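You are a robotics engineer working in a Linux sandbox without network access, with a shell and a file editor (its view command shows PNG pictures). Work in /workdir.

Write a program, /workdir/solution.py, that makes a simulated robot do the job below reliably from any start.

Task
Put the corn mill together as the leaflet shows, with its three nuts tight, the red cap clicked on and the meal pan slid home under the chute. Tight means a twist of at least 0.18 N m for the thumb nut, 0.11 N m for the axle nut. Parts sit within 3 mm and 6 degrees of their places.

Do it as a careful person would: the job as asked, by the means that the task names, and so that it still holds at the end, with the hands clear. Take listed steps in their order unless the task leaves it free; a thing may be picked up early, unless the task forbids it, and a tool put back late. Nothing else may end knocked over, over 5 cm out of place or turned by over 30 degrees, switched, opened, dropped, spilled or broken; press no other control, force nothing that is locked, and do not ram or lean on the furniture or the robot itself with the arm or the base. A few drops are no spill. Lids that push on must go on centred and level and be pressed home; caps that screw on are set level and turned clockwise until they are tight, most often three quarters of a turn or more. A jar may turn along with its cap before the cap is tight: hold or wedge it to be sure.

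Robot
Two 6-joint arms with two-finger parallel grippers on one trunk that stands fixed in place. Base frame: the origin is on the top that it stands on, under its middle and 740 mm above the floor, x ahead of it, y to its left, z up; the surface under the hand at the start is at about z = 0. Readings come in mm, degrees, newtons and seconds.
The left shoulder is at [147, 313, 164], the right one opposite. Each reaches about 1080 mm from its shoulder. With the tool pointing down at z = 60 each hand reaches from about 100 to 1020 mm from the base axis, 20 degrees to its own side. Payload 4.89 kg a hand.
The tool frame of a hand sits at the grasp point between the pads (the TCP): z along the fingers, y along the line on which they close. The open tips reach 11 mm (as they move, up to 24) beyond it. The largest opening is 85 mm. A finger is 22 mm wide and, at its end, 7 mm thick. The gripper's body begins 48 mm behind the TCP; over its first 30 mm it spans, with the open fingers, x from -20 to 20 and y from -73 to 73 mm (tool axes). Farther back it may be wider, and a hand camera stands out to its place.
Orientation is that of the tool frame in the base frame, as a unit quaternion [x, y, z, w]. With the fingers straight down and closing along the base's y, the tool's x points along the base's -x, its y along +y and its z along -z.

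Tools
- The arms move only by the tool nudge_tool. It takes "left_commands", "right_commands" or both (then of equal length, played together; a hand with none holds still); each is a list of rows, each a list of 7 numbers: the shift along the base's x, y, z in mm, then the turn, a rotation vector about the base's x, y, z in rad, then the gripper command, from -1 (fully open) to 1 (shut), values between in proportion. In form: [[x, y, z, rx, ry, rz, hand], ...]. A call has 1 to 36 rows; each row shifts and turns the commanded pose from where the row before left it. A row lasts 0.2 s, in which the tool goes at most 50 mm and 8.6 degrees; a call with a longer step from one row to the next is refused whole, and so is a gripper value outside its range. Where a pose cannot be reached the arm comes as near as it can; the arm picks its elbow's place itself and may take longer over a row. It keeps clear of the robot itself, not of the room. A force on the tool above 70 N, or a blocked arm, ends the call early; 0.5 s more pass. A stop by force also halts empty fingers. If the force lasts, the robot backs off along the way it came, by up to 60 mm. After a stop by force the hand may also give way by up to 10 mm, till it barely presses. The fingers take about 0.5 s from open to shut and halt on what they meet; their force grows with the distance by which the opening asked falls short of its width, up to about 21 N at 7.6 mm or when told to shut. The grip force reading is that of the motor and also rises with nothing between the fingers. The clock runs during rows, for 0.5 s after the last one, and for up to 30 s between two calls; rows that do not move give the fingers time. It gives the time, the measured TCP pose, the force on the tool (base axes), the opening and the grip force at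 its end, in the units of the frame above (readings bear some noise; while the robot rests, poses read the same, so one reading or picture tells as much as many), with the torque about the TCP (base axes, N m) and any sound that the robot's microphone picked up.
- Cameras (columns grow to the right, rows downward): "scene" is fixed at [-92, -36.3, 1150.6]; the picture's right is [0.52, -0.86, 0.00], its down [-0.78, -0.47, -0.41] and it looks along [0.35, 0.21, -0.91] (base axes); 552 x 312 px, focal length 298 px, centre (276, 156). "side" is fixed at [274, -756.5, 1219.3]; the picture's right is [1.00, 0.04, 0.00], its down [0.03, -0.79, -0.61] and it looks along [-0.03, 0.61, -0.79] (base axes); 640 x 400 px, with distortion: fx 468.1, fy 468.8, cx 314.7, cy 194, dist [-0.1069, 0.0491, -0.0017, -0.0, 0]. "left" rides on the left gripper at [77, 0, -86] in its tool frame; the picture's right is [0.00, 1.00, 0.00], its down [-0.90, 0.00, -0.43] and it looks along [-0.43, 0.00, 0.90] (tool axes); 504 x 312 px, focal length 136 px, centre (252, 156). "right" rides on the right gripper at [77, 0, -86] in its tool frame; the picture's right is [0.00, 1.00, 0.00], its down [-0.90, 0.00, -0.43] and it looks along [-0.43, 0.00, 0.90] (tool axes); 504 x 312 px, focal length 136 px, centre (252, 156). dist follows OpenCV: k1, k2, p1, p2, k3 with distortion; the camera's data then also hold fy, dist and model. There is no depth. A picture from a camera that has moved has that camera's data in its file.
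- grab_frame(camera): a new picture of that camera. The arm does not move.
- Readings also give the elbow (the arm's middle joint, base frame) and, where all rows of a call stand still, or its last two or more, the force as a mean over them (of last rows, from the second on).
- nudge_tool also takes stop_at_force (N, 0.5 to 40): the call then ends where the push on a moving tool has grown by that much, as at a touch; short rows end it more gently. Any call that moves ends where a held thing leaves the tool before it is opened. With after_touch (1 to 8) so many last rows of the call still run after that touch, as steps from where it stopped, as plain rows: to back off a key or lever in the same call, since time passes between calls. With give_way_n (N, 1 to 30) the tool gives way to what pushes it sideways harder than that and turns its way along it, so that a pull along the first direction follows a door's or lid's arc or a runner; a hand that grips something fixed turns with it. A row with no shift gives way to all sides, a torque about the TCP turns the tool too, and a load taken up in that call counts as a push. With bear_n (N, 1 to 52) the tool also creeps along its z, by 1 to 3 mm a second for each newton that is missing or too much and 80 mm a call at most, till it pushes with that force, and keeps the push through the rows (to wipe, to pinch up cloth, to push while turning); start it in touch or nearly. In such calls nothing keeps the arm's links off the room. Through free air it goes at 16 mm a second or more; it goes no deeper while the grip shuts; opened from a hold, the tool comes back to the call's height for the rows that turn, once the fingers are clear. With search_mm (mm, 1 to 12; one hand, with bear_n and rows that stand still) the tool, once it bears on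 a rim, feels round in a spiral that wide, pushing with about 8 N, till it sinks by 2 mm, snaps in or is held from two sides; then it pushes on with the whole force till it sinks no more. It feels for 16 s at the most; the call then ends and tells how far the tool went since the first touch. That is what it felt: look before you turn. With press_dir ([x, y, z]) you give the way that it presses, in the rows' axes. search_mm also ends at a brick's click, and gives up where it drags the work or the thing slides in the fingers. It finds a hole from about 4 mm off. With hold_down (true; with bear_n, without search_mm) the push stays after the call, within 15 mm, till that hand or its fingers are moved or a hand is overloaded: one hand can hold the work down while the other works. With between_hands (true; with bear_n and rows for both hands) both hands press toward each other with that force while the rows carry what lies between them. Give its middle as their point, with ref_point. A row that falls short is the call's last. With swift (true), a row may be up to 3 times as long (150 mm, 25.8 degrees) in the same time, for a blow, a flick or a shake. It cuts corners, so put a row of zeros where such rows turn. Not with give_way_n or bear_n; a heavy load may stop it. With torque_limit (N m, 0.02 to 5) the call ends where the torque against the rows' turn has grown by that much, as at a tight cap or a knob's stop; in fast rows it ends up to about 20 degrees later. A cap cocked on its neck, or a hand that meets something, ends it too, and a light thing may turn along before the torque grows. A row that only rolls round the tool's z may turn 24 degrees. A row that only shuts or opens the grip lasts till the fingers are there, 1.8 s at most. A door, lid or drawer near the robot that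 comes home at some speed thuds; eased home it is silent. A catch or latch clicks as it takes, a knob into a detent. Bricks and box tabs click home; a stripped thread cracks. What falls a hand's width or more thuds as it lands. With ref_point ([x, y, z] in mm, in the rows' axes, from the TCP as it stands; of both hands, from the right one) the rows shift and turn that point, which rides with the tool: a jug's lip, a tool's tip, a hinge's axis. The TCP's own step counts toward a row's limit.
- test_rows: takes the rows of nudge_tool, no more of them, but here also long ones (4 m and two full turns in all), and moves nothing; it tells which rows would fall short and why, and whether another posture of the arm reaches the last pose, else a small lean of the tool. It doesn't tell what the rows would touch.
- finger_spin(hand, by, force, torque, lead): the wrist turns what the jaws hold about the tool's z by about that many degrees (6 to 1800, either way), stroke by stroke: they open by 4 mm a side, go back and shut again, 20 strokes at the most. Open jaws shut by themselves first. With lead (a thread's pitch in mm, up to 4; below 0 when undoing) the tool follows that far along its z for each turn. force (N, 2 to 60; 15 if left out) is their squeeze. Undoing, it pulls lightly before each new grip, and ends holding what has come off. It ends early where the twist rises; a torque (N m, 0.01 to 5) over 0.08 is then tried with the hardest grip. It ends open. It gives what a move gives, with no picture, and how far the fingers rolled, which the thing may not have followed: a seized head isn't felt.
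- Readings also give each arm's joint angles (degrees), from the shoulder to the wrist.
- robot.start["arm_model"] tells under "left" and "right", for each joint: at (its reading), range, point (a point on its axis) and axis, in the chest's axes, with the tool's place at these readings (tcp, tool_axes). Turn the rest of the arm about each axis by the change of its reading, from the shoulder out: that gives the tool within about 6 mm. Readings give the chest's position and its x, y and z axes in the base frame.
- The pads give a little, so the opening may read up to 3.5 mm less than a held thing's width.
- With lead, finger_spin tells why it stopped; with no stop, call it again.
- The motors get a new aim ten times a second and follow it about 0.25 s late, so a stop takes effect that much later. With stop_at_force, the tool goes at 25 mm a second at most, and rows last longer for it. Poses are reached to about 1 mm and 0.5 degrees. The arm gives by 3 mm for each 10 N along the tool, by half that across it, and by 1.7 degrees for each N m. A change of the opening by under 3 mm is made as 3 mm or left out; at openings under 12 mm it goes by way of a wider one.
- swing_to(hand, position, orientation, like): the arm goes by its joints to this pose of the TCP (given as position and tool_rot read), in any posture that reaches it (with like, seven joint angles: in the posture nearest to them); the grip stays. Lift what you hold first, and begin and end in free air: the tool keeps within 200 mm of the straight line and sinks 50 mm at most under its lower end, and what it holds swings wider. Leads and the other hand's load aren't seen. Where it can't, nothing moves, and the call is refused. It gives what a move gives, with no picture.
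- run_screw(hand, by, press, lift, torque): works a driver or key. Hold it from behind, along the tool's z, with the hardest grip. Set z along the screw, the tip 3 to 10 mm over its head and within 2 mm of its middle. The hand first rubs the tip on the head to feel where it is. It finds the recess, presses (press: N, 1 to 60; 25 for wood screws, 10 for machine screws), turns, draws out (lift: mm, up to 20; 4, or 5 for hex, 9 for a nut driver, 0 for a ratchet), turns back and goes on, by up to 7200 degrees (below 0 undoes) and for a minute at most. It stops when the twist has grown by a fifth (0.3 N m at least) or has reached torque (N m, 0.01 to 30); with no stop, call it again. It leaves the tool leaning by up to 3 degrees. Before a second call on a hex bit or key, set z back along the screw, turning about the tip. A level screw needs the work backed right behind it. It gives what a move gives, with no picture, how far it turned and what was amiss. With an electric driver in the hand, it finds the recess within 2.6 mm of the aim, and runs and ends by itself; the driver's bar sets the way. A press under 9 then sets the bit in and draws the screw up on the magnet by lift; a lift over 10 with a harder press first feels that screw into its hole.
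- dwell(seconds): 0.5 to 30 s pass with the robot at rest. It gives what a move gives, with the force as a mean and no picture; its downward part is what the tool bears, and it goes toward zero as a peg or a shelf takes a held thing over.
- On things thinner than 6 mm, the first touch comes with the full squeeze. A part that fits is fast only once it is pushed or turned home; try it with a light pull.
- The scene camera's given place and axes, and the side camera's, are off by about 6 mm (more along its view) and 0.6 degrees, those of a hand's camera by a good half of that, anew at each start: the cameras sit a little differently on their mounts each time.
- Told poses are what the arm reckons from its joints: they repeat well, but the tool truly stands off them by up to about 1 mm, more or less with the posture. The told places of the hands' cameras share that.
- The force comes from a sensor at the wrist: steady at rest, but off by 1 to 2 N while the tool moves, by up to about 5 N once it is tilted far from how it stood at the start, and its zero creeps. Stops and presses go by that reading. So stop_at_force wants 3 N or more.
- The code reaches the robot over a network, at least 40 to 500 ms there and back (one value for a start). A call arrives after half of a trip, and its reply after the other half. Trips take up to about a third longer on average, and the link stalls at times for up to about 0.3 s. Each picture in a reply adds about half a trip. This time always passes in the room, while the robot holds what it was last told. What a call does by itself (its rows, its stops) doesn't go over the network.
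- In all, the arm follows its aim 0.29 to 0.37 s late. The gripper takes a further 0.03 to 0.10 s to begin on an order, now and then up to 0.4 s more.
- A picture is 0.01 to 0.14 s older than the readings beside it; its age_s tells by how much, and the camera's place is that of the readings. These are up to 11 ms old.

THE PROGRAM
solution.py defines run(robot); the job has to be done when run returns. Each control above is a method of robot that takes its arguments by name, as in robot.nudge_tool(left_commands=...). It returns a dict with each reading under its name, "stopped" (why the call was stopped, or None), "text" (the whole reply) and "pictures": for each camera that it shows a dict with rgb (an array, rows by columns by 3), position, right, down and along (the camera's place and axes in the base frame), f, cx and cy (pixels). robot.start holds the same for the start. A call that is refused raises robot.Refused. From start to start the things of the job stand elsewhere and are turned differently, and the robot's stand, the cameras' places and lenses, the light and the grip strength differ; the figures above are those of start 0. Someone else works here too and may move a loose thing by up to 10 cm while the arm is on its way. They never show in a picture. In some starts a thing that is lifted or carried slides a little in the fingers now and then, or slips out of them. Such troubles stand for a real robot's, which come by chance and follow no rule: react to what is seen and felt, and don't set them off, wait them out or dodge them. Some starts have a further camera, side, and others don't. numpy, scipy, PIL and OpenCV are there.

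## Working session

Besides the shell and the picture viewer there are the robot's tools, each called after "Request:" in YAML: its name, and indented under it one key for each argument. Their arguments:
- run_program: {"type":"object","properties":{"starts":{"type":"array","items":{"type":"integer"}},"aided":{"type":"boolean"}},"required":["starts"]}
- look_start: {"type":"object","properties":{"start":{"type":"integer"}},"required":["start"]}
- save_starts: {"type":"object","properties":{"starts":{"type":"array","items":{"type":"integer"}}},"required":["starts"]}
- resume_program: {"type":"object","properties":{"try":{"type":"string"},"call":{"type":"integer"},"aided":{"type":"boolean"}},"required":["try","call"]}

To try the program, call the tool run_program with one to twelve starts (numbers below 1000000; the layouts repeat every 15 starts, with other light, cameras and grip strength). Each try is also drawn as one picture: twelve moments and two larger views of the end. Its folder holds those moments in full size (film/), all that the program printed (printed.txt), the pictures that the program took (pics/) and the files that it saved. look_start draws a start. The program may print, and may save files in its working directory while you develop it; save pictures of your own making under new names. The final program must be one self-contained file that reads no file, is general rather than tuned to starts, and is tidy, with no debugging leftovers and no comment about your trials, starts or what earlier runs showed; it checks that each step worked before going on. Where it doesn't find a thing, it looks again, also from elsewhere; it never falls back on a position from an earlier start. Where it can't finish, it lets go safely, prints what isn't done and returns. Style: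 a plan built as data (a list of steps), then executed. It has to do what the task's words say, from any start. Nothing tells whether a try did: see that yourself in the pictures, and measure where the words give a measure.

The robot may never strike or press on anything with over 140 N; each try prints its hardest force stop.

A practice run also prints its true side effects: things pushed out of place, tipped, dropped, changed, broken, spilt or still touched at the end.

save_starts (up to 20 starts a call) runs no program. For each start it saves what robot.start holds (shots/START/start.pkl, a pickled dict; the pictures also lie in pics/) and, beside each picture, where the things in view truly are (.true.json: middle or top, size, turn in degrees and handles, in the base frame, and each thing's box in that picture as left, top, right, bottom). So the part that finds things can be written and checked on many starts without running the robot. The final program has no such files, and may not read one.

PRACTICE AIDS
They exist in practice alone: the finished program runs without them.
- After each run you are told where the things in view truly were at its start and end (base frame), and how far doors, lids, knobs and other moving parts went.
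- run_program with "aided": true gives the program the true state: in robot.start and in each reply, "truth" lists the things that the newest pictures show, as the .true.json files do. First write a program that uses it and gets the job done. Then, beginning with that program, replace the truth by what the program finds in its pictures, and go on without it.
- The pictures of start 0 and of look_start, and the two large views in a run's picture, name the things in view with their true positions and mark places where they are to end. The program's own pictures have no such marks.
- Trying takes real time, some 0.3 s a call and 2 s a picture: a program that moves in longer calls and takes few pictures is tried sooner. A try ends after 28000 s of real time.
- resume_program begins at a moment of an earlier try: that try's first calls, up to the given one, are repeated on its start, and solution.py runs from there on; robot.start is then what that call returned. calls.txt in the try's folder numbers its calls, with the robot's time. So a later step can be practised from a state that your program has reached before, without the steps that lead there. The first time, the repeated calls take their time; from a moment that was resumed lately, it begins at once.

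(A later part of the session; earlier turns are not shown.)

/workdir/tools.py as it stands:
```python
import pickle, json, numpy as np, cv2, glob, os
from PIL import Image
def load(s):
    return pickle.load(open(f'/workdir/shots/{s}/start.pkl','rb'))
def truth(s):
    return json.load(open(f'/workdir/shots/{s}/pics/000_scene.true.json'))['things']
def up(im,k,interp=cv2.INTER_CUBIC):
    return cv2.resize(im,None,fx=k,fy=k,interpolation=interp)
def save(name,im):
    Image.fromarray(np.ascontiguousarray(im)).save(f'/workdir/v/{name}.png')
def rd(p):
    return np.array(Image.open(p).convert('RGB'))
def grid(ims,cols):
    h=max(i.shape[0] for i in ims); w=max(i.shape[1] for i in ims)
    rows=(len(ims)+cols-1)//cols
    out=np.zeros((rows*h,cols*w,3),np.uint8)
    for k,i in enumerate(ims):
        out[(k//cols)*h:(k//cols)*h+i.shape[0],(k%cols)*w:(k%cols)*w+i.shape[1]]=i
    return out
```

View /workdir/v/a.png

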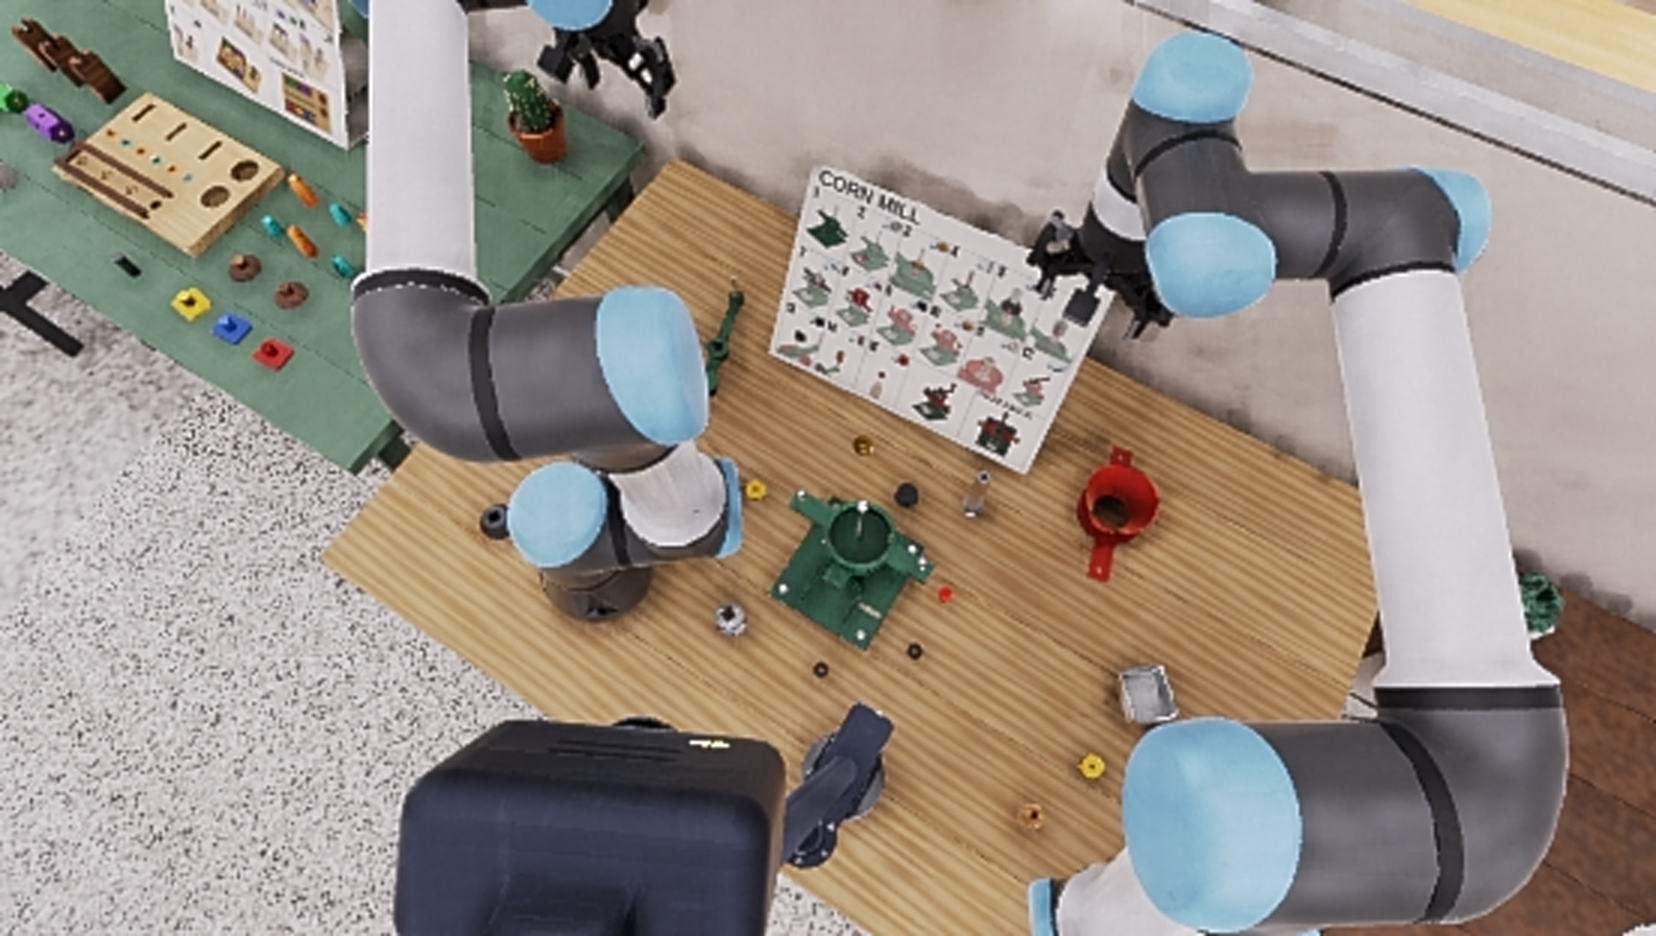

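View /workdir/v/b.png

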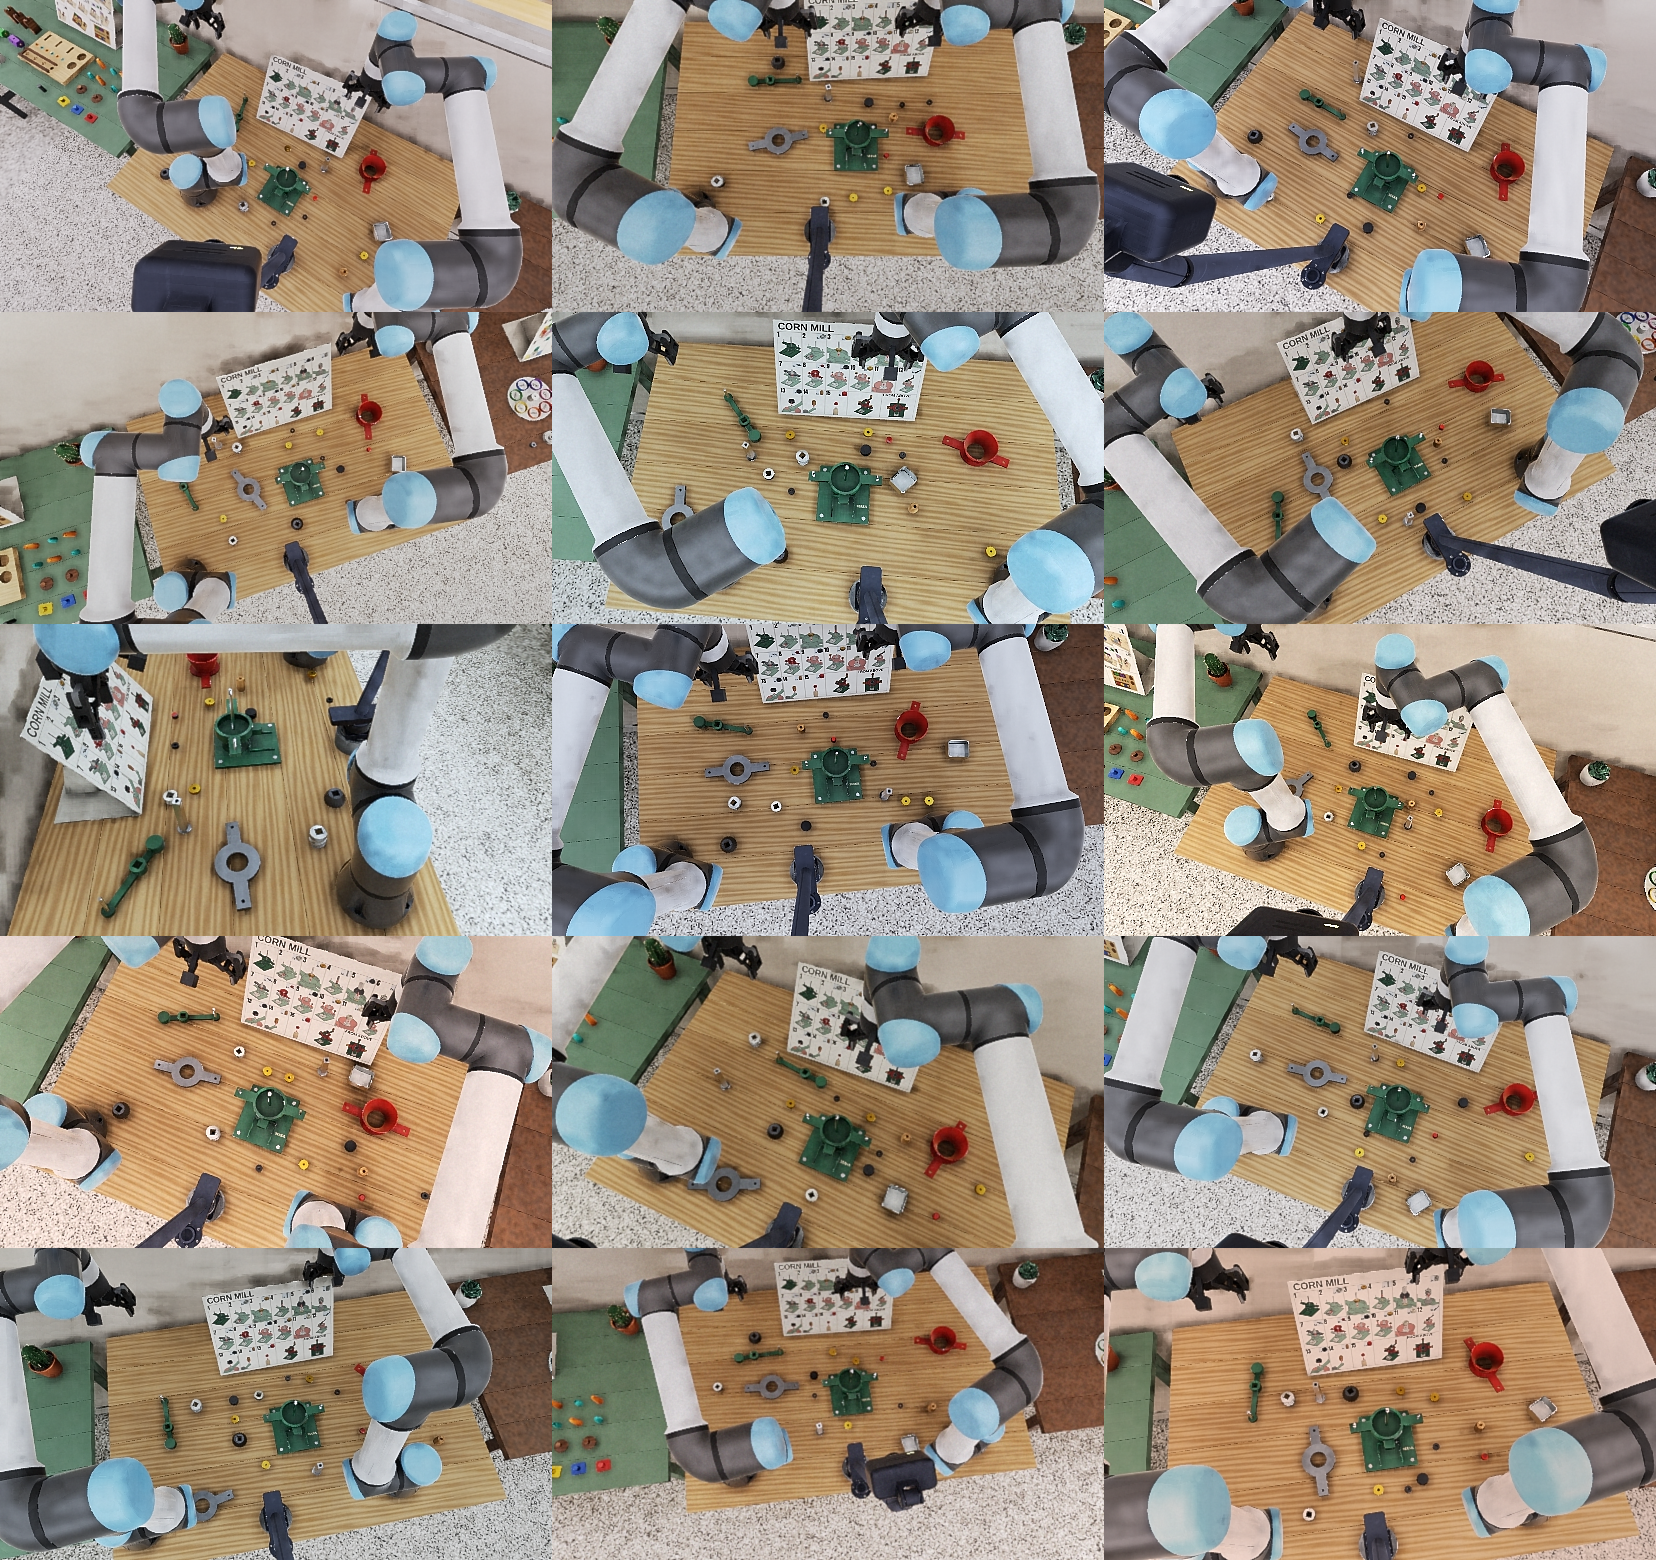

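```bash
cd /workdir; python3 -c "
from tools import *
from collections import defaultdict
D=defaultdict(list)
for s in range(15):
    for t in truth(s):
        D[t['name']].append((s,[int(v) for v in t['centre']],[int(v) for v in t['size']],int(t['yaw']),t['tilt'], {k:v for k,v in t.items() if k not in ('name','centre','size','yaw','tilt','box','foot_top_z')}))
for k,v in D.items():
    print(k, len(v), set(tuple(x[2]) for x in v), set(x[4] for x in v), [x[5] for x in v if x[5]][:1])
    print('   ',' '.join(f'{x[0]}:({x[1][0]},{x[1][1]},{x[3]})' for x in v))
"
```

```text
thrust ring 15 {(28, 27, 8)} {0} []
    0:(404,208,159) 1:(348,-9,116) 2:(79,92,160) 3:(239,228,-117) 4:(480,17,-143) 5:(443,100,95) 6:(415,114,-153) 7:(313,11,72) 8:(328,237,-96) 9:(421,-90,55) 10:(359,154,-168) 11:(120,42,175) 12:(349,78,-129) 13:(159,6,-155) 14:(144,-22,157)
square drive sleeve 15 {(30, 29, 100)} {0} []
    0:(405,29,-20) 1:(460,-26,17) 2:(584,249,98) 3:(538,159,65) 4:(381,364,155) 5:(106,49,-101) 6:(437,223,-107) 7:(202,-264,-13) 8:(269,-57,-103) 9:(477,-177,-157) 10:(336,375,148) 11:(444,106,-129) 12:(123,-162,-2) 13:(150,112,104) 14:(445,110,84)
cone burr 15 {(52, 52, 24)} {0} []
    0:(42,580,-32) 1:(593,155,94) 2:(214,437,10) 3:(127,-49,47) 4:(96,250,165) 5:(378,135,24) 6:(89,181,97) 7:(101,235,109) 8:(438,208,-118) 9:(155,338,-103) 10:(259,158,-77) 11:(276,108,-166) 12:(274,73,80) 13:(554,317,-49) 14:(444,17,25)
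feed worm 15 {(35, 35, 38)} {0} []
    0:(92,226,-26) 1:(159,337,-38) 2:(427,98,-50) 3:(498,87,140) 4:(381,208,-122) 5:(531,235,-11) 6:(149,290,-174) 7:(225,203,47) 8:(332,597,103) 9:(185,55,-164) 10:(516,357,141) 11:(309,485,14) 12:(417,201,54) 13:(121,264,7) 14:(449,203,-36)
burr ring 15 {(204, 94, 12)} {0} []
    0:(253,459,-106) 1:(303,145,103) 2:(290,253,-99) 3:(320,94,22) 4:(172,547,-174) 5:(362,240,-1) 6:(325,327,-86) 7:(334,192,-89) 8:(266,407,-27) 9:(331,202,-84) 10:(59,220,-66) 11:(322,271,-83) 12:(81,221,-78) 13:(342,270,-94) 14:(253,133,3)
corn hopper 15 {(204, 100, 55)} {0} []
    0:(494,-139,-166) 1:(331,-397,-95) 2:(502,-354,18) 3:(461,-480,-15) 4:(442,-308,-109) 5:(428,-421,-110) 6:(387,-380,92) 7:(407,-373,157) 8:(368,-359,-179) 9:(390,-370,-93) 10:(406,-329,-15) 11:(448,-380,127) 12:(390,-454,-141) 13:(439,-397,-105) 14:(482,-406,17)
stud spacer 29 {(20, 19, 8)} {0} []
    0:(183,0,69) 1:(444,-382,139) 1:(434,-286,150) 2:(470,-27,62) 2:(187,50,-72) 3:(500,-158,-71) 3:(349,-238,-167) 4:(280,233,-26) 4:(415,-89,42) 5:(222,-159,-109) 5:(506,-97,112) 6:(29,-176,-3) 6:(466,-39,138) 7:(308,-243,39) 7:(487,-108,122) 8:(422,-109,127) 8:(140,1,-125) 9:(139,-100,-15) 9:(228,-560,-15) 10:(430,29,72) 10:(315,-154,-94) 11:(156,-124,-80) 11:(184,42,-86) 12:(468,-134,135) 12:(382,-297,-62) 13:(210,-199,22) 13:(289,114,-18) 14:(134,-104,95) 14:(242,-206,164)
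spacing collar 15 {(32, 32, 16)} {0} []
    0:(191,292,-46) 1:(94,-14,-170) 2:(62,273,-126) 3:(145,214,-160) 4:(326,305,-73) 5:(163,328,-37) 6:(469,136,-106) 7:(202,78,-164) 8:(212,230,-172) 9:(444,79,56) 10:(128,-21,52) 11:(204,201,-5) 12:(420,-19,-120) 13:(367,473,-131) 14:(106,172,72)
mill crank 15 {(192, 38, 58)} {0} []
    0:(442,479,18) 1:(522,163,-88) 2:(428,299,-94) 3:(397,339,-168) 4:(502,408,38) 5:(298,409,156) 6:(535,330,60) 7:(482,228,-106) 8:(556,405,-134) 9:(497,269,-68) 10:(472,171,82) 11:(507,351,84) 12:(378,307,3) 13:(478,308,-88) 14:(491,301,172)
crank grip 15 {(27, 27, 40)} {0} []
    0:(78,-215,-32) 1:(381,-249,77) 2:(203,-193,79) 3:(142,-276,40) 4:(252,-121,177) 5:(284,-167,-38) 6:(280,-261,42) 7:(442,-24,178) 8:(344,-48,74) 9:(229,-375,-12) 10:(383,-210,174) 11:(78,-82,56) 12:(143,-586,18) 13:(183,-310,-131) 14:(277,-338,-119)
meal pan 15 {(56, 66, 32)} {0} []
    0:(280,-275,132) 1:(183,-311,-82) 2:(223,-367,138) 3:(227,-521,-111) 4:(332,-89,-133) 5:(262,-402,-34) 6:(177,-498,49) 7:(322,-514,-8) 8:(150,-264,49) 9:(491,-289,-4) 10:(205,-237,-91) 11:(38,-181,-129) 12:(186,-441,72) 13:(56,-205,-83) 14:(302,-534,-153)
thumb nut 30 {(28, 28, 15)} {0} []
    0:(264,299,-78) 0:(169,-255,-39) 1:(130,-224,133) 1:(108,-109,125) 2:(316,-142,-72) 2:(119,-261,-157) 3:(455,-264,172) 3:(443,-120,85) 4:(453,253,-52) 4:(145,-338,39) 5:(148,116,117) 5:(82,-157,-60) 6:(60,-299,-138) 6:(372,-199,-67) 7:(176,-328,-41) 7:(169,-400,-102) 8:(146,80,-118) 8:(350,-152,137) 9:(415,-22,-135) 9:(192,-215,139) 10:(409,-91,-136) 10:(324,-447,-152) 11:(451,17,-109) 11:(287,-469,58) 12:(448,-210,-5) 12:(172,0,-9) 13:(452,24,-1) 13:(405,-59,157) 14:(392,-230,7) 14:(428,-134,136)
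grip cap 15 {(18, 18, 14)} {0} []
    0:(270,2,57) 1:(251,-224,-15) 2:(322,-206,-51) 3:(322,-434,25) 4:(460,-47,-19) 5:(330,-213,161) 6:(470,-157,164) 7:(400,-124,-21) 8:(25,-107,135) 9:(163,-396,115) 10:(209,-356,-12) 11:(253,-169,52) 12:(227,-346,115) 13:(404,-161,-76) 14:(192,-336,-129)
axle nut 15 {(34, 34, 20)} {0} []
    0:(367,115,155) 1:(442,-168,111) 2:(123,-53,89) 3:(281,-293,108) 4:(421,22,108) 5:(121,-8,-30) 6:(260,-139,82) 7:(133,-9,-101) 8:(467,-18,-79) 9:(288,-324,43) 10:(256,-142,-55) 11:(389,-223,-145) 12:(418,71,-153) 13:(368,107,14) 14:(155,-149,-176)
leaflet 1 {(420, 193, 265)} {0} []
    0:(570,202,-87)
```

```bash
cd /workdir; cat > devlib.py <<'EOF'
import numpy as np, pickle, time
from scipy.spatial.transform import Rotation as Rot
R0=np.diag([-1.,1,-1])
CAM_P=np.array([77.,0,-86])
def rz(a): return Rot.from_euler('z',a,degrees=True).as_matrix()
def ry(a): return Rot.from_euler('y',a,degrees=True).as_matrix()
def rx(a): return Rot.from_euler('x',a,degrees=True).as_matrix()
class Bot:
    def __init__(s,robot):
        s.r=robot; s.last=robot.start; s.g={'left':-1,'right':-1}; s.n=0
    def pose(s,h):
        return np.array(s.last[h+'_position'],float), Rot.from_quat(s.last[h+'_tool_rot']).as_matrix()
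    def rows(s,h,rows,**k):
        s.last=s.r.nudge_tool(**{h+'_commands':[[float(x) for x in r] for r in rows]},**k)
        return s.last
    def move(s,h,p,R=None,g=None,step=45,**k):
        p0,Ra=s.pose(h)
        if R is None: R=Ra
        if g is not None: s.g[h]=g
        d=np.array(p,float)-p0; w=Rot.from_matrix(R@Ra.T).as_rotvec()
        n=int(max(1,np.ceil(np.linalg.norm(d)/step),np.ceil(np.linalg.norm(w)/0.14)))
        row=list(d/n)+list(w/n)+[s.g[h]]
        while n>0:
            m=min(n,36); s.rows(h,[row]*m,**k); n-=m
            if s.last['stopped']: print('STOP',s.last['stopped']); break
        return s.last
    def pic(s,cam,name=None):
        r=s.r.grab_frame(camera=cam)
        p=r['pictures'][cam]
        if name: pickle.dump((p,{k:v for k,v in r.items() if k!='pictures'}),open(f'{name}.pkl','wb'))
        return p
EOF
cat devlib.py > solution.py; cat >> solution.py <<'EOF'
def run(robot):
    b=Bot(robot)
    print(robot.start.keys())
    r=b.move('right',[400,-300,420],R0)
    print(r['text']); print(r.keys(), list(r.get('pictures',{})))
    r=b.move('left',[400,300,420],R0)
    R=rz(3)@ry(-37.5)@R0
    nrm=rz(3)@np.array([-0.89,0,0.45]); upv=rz(3)@np.array([0.45,0,0.89]); lat=rz(3)@np.array([0,1,0])
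    foot=np.array([474,197,0.])
    k=0
    for v,d in ((230,150),(140,150),(70,160)):
        for u in ((140,0,-140) if v!=140 else (-140,0,140)):
            if v==70 and u==-140: u=-60
            cam=foot+upv*v+lat*u+nrm*d
            r=b.move('left',cam-R@CAM_P,R,g=-1)
            print(r['left_position'],r['stopped'])
            b.pic('left',f'leaf{k}'); k+=1
    r=robot.grab_frame(camera='side'); print(r['text'])
    b.move('left',[400,300,420],R0)
EOF
```

```text
(no output)
```

Request:
run_program:
  starts: [0]
  aided: true

```text
start 0: the program ran to its end; ended at 25 s after 22 calls; force stops 0; side effects: none; picture: runs/003_start0/film.png
truly, at the start (base frame, mm): thrust ring middle [404.0, 208.0, 4.0], turned 159.0 degrees; square drive sleeve middle [405.0, 29.0, 50.0], turned -20.0 degrees; cone burr middle [42.0, 580.0, 12.0], turned -32.0 degrees; feed worm middle [92.0, 226.0, 19.0], turned -26.0 degrees; burr ring middle [253.0, 459.0, 6.0], turned -106.0 degrees; corn hopper middle [494.0, -139.0, 28.0], turned -166.0 degrees; stud spacer middle [183.0, 0.0, 4.0], turned 69.0 degrees; spacing collar middle [191.0, 292.0, 8.0], turned -46.0 degrees; mill crank middle [442.0, 479.0, 29.0], turned 18.0 degrees; crank grip middle [78.0, -215.0, 20.0], turned -32.0 degrees; meal pan middle [280.0, -275.0, 16.0], turned 132.0 degrees; thumb nut middle [264.0, 299.0, 8.0], turned -78.0 degrees; thumb nut middle [169.0, -255.0, 8.0], turned -39.0 degrees; grip cap middle [270.0, 2.0, 7.0], turned 57.0 degrees; axle nut middle [367.0, 115.0, 10.0], turned 155.0 degrees; leaflet middle [570.0, 202.0, 133.0], turned -87.0 degrees
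truly, at the end (base frame, mm): thrust ring middle [404.0, 208.0, 4.0], turned 159.0 degrees; square drive sleeve middle [405.0, 29.0, 50.0], turned -20.0 degrees; feed worm middle [92.0, 226.0, 19.0], turned -26.0 degrees; burr ring middle [253.0, 459.0, 6.0], turned -106.0 degrees; corn hopper middle [494.0, -139.0, 28.0], turned -166.0 degrees; stud spacer middle [99.0, 91.0, 4.0], turned -108.0 degrees; stud spacer middle [183.0, 0.0, 4.0], turned 69.0 degrees; spacing collar middle [191.0, 292.0, 8.0], turned -46.0 degrees; mill crank middle [442.0, 479.0, 29.0], turned 18.0 degrees; crank grip middle [78.0, -215.0, 20.0], turned -32.0 degrees; meal pan middle [280.0, -275.0, 16.0], turned 132.0 degrees; thumb nut middle [264.0, 299.0, 8.0], turned -78.0 degrees; thumb nut middle [169.0, -255.0, 8.0], turned -39.0 degrees; grip cap middle [270.0, 2.0, 7.0], turned 57.0 degrees; axle nut middle [367.0, 115.0, 10.0], turned 155.0 degrees; leaflet middle [570.0, 202.0, 133.0], turned -87.0 degrees
dict_keys(['stopped', 'text', 'clock', 'left_position', 'left_tool_rot', 'left_contact_force', 'left_torque', 'left_gripper_width', 'left_gripper_force', 'left_joint angles', 'left_elbow', 'right_position', 'right_tool_rot', 'right_contact_force', 'right_torque', 'right_gripper_width', 'right_gripper_force', 'right_joint angles', 'right_elbow', 'chest position', 'chest axes', 'truth', 'pictures', 'arm_model'])
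clock: 2.2
left_position: [479.5, 587.3, 401.8]
left_tool_rot: [0.0, 1.0, 0.0, 0.0]
left_contact_force: [0.0, -0.1, 0.6]
left_torque: [0.0, -0.01, 0.01]
left_gripper_width: 85.2
left_gripper_force: 0.1
left_joint angles: [-39.0, -7.6, 0.0, 89.0, 81.4, 90.0, -39.0]
left_elbow: [20.9, 378.8, 584.9]
right_position: [399.5, -299.4, 419.7]
right_tool_rot: [0.002, 1.0, 0.003, 0.003]
right_contact_force: [0.2, 0.5, -0.3]
right_torque: [-0.07, 0.04, -0.01]
right_gripper_width: 85.2
right_gripper_force: 0.0
right_joint angles: [-2.5, -20.2, 0.0, 95.7, 75.8, 89.7, -2.3]
right_elbow: [-86.0, -407.1, 562.9]
right joints allow a turn about the tool's z of: [170.0, -170.0]
chest position: [-0.1, 0.0, 164.1]
chest axes: [[1.0, -0.0001, 0.0], [0.0001, 1.0, 0.0], [0.0, 0.0, 1.0]]
dict_keys(['stopped', 'text', 'clock', 'left_position', 'left_tool_rot', 'left_contact_force', 'left_torque', 'left_gripper_width', 'left_gripper_force', 'left_joint angles', 'left_elbow', 'right_position', 'right_tool_rot', 'right_contact_force', 'right_torque', 'right_gripper_width', 'right_gripper_force', 'right_joint angles', 'right_elbow', "right joints allow a turn about the tool's z of", 'chest position', 'chest axes', 'truth', 'pictures']) []
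[550.1, 340.5, 250.6] None
[557.5, 201.5, 250.9] None
[565.2, 61.6, 250.8] None
[524.2, 59.4, 171.1] None
[517.2, 199.9, 170.7] None
[509.4, 338.3, 170.7] None
[469.0, 337.5, 113.5] None
[476.5, 196.5, 112.6] None
[479.9, 137.8, 112.5] None
taken
```

```bash
cd /workdir; ls runs/003_start0 runs/003_start0/pics; cat runs/003_start0/calls.txt | head -30; python3 -c "
from tools import *
import glob
fs=sorted(glob.glob('runs/003_start0/**/leaf*.pkl',recursive=True)); print(fs)
ims=[pickle.load(open(f,'rb'))[0]['rgb'][::-1,::-1] for f in fs]
save('a',grid(ims,3))
"
```

```text
runs/003_start0:
calls.txt
film
film.png
leaf0.pkl
leaf1.pkl
leaf2.pkl
leaf3.pkl
leaf4.pkl
leaf5.pkl
leaf6.pkl
leaf7.pkl
leaf8.pkl
pics
printed.txt
solution.py

runs/003_start0/pics:
000_left.json
000_left.png
000_right.json
000_right.png
000_scene.json
000_scene.png
000_side.json
000_side.png
005_left.json
005_left.png
007_left.json
007_left.png
009_left.json
009_left.png
012_left.json
012_left.png
014_left.json
014_left.png
016_left.json
016_left.png
019_left.json
019_left.png
021_left.json
021_left.png
023_left.json
023_left.png
024_side.json
024_side.png
1 2.2 s nudge_tool
2 4.5 s nudge_tool
3 6.6 s nudge_tool
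4 6.8 s grab_frame
5 8.6 s nudge_tool
6 8.9 s grab_frame
7 10.7 s nudge_tool
8 11.0 s grab_frame
9 12.4 s nudge_tool
10 12.6 s grab_frame
11 14.5 s nudge_tool
12 14.7 s grab_frame
13 16.5 s nudge_tool
14 16.8 s grab_frame
15 18.2 s nudge_tool
16 18.4 s grab_frame
17 20.2 s nudge_tool
18 20.5 s grab_frame
19 21.9 s nudge_tool
20 22.2 s grab_frame
21 22.5 s grab_frame
22 25.3 s nudge_tool
['runs/003_start0/leaf0.pkl', 'runs/003_start0/leaf1.pkl', 'runs/003_start0/leaf2.pkl', 'runs/003_start0/leaf3.pkl', 'runs/003_start0/leaf4.pkl', 'runs/003_start0/leaf5.pkl', 'runs/003_start0/leaf6.pkl', 'runs/003_start0/leaf7.pkl', 'runs/003_start0/leaf8.pkl']
```

View /workdir/v/a.png

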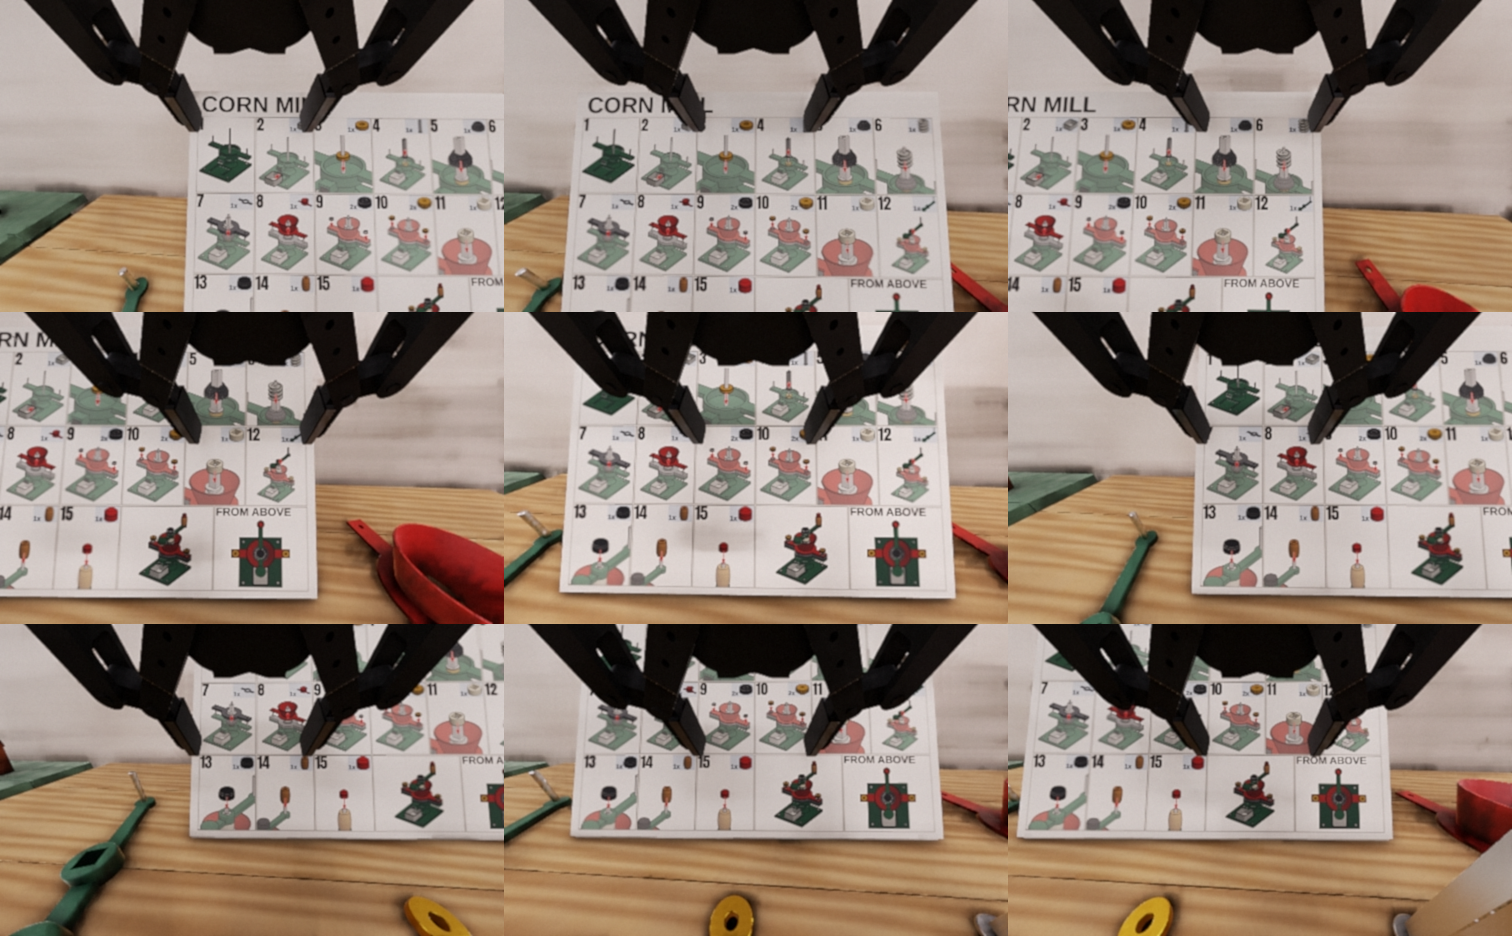

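View /workdir/runs/003_start0/film.png

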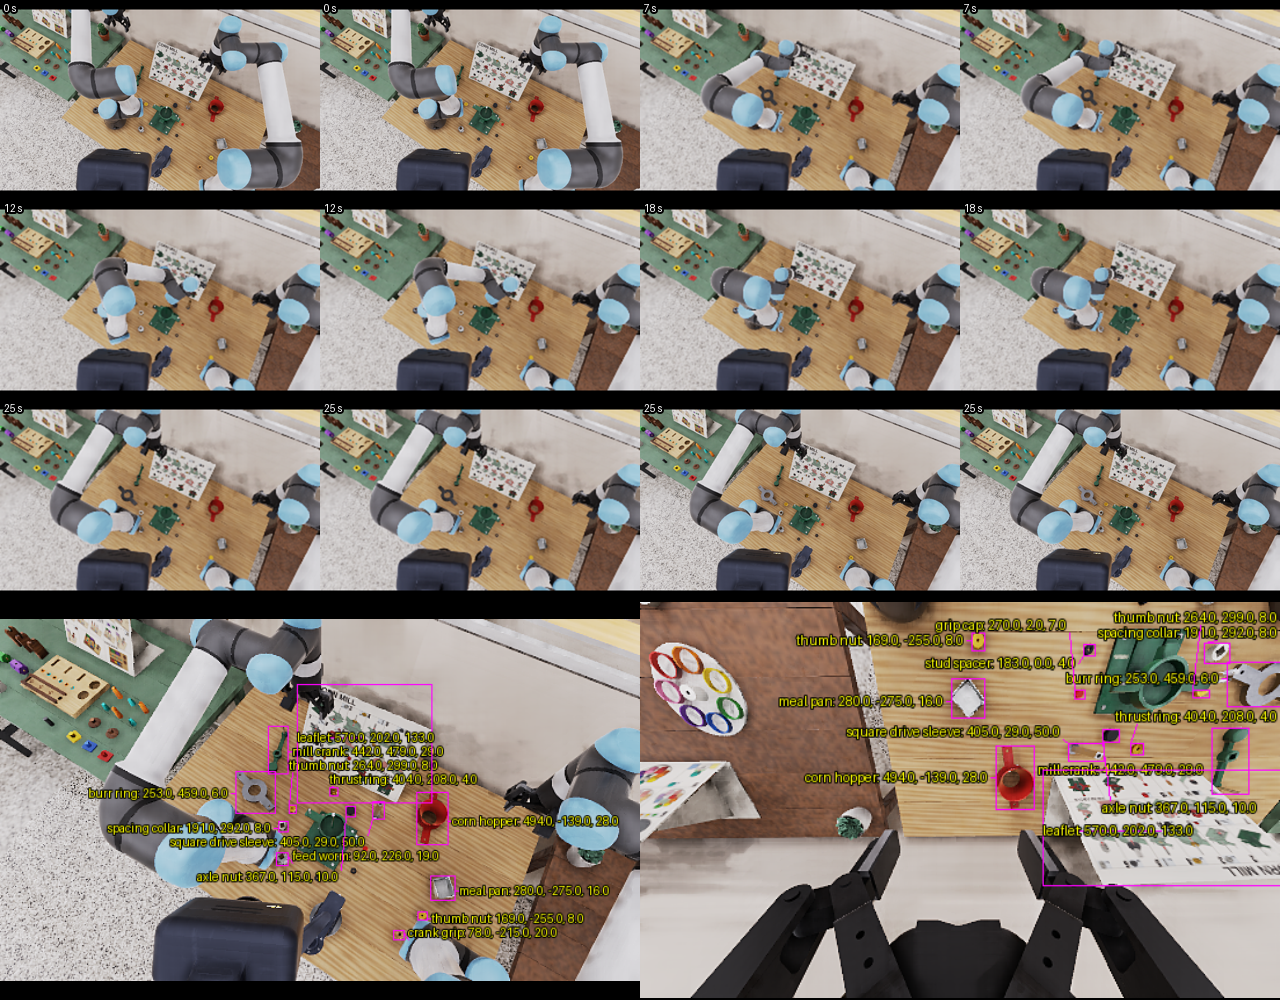

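```bash
cd /workdir; python3 -c "
from tools import *
a=pickle.load(open('runs/003_start0/leaf1.pkl','rb'))[0]['rgb'][::-1,::-1]
b=pickle.load(open('runs/003_start0/leaf4.pkl','rb'))[0]['rgb'][::-1,::-1]
save('a',up(np.vstack([a[110:280,55:455],b[190:285,55:455]]),4,cv2.INTER_LANCZOS4))
"
```

```text
(no output)
```

View /workdir/v/a.png

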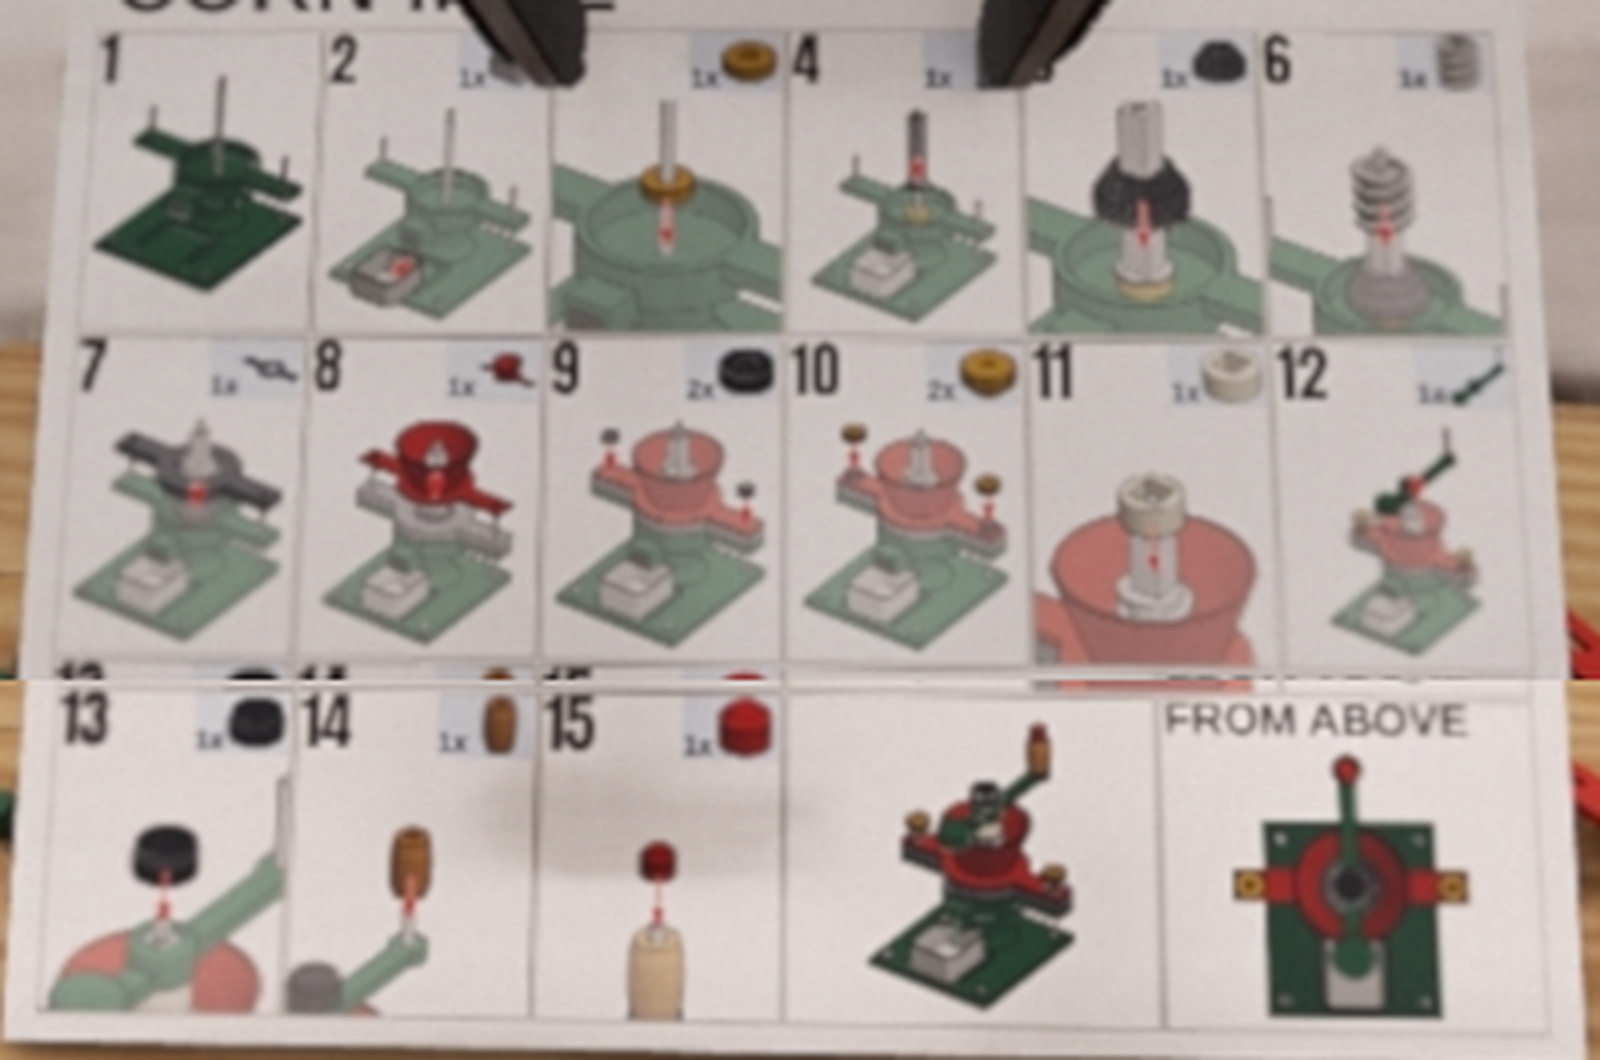

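```bash
cd /workdir; cat >> tools.py <<'EOF'
def camR(p): return np.array([p['right'],p['down'],p['along']],float)
def ray(p,u,v):
    return camR(p).T@np.array([(u-p['cx'])/p['f'],(v-p['cy'])/p.get('fy',p['f']),1.])
def onz(p,u,v,z=0):
    d=ray(p,u,v); o=np.array(p['position'],float); return o+d*(z-o[2])/d[2]
def proj(p,X):
    q=(np.asarray(X,float)-np.array(p['position']))@camR(p).T
    x=q[...,0]/q[...,2]; y=q[...,1]/q[...,2]
    if 'dist' in p:
        k1,k2,p1,p2,k3=p['dist']; r=x*x+y*y; g=1+k1*r+k2*r*r+k3*r**3
        x,y=x*g+2*p1*x*y+p2*(r+2*x*x), y*g+p1*(r+2*y*y)+2*p2*x*y
    return np.stack([p['cx']+p['f']*x,p['cy']+p.get('fy',p['f'])*y],-1)
def ortho(p,x0,x1,y0,y1,res=1.,z=0):
    X,Y=np.meshgrid(np.arange(x1,x0,-res),np.arange(y1,y0,-res),indexing='ij')
    uv=proj(p,np.stack([X,Y,np.full_like(X,z)],-1)).astype(np.float32)
    return cv2.remap(p['rgb'],uv[...,0],uv[...,1],cv2.INTER_CUBIC)
EOF
python3 -c "
from tools import *
p=load(0)['pictures']['scene']
for u,v in ((770,595),(865,650),(930,568)): print(onz(p,u/3,v/3,5))
ims=[]
for s in range(15):
    p=load(s)['pictures']['scene']
    im=ortho(p,-200,800,-800,800,3.)
    cv2.putText(im,str(s),(5,20),0,.7,(255,0,0),2)
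    ims.append(im)
save('a',grid(ims,3))
"
```

```text
[156.52631837 203.25060413   5.        ]
[158.17015696  58.85215729   5.        ]
[298.83315084  39.7082089    5.        ]
```

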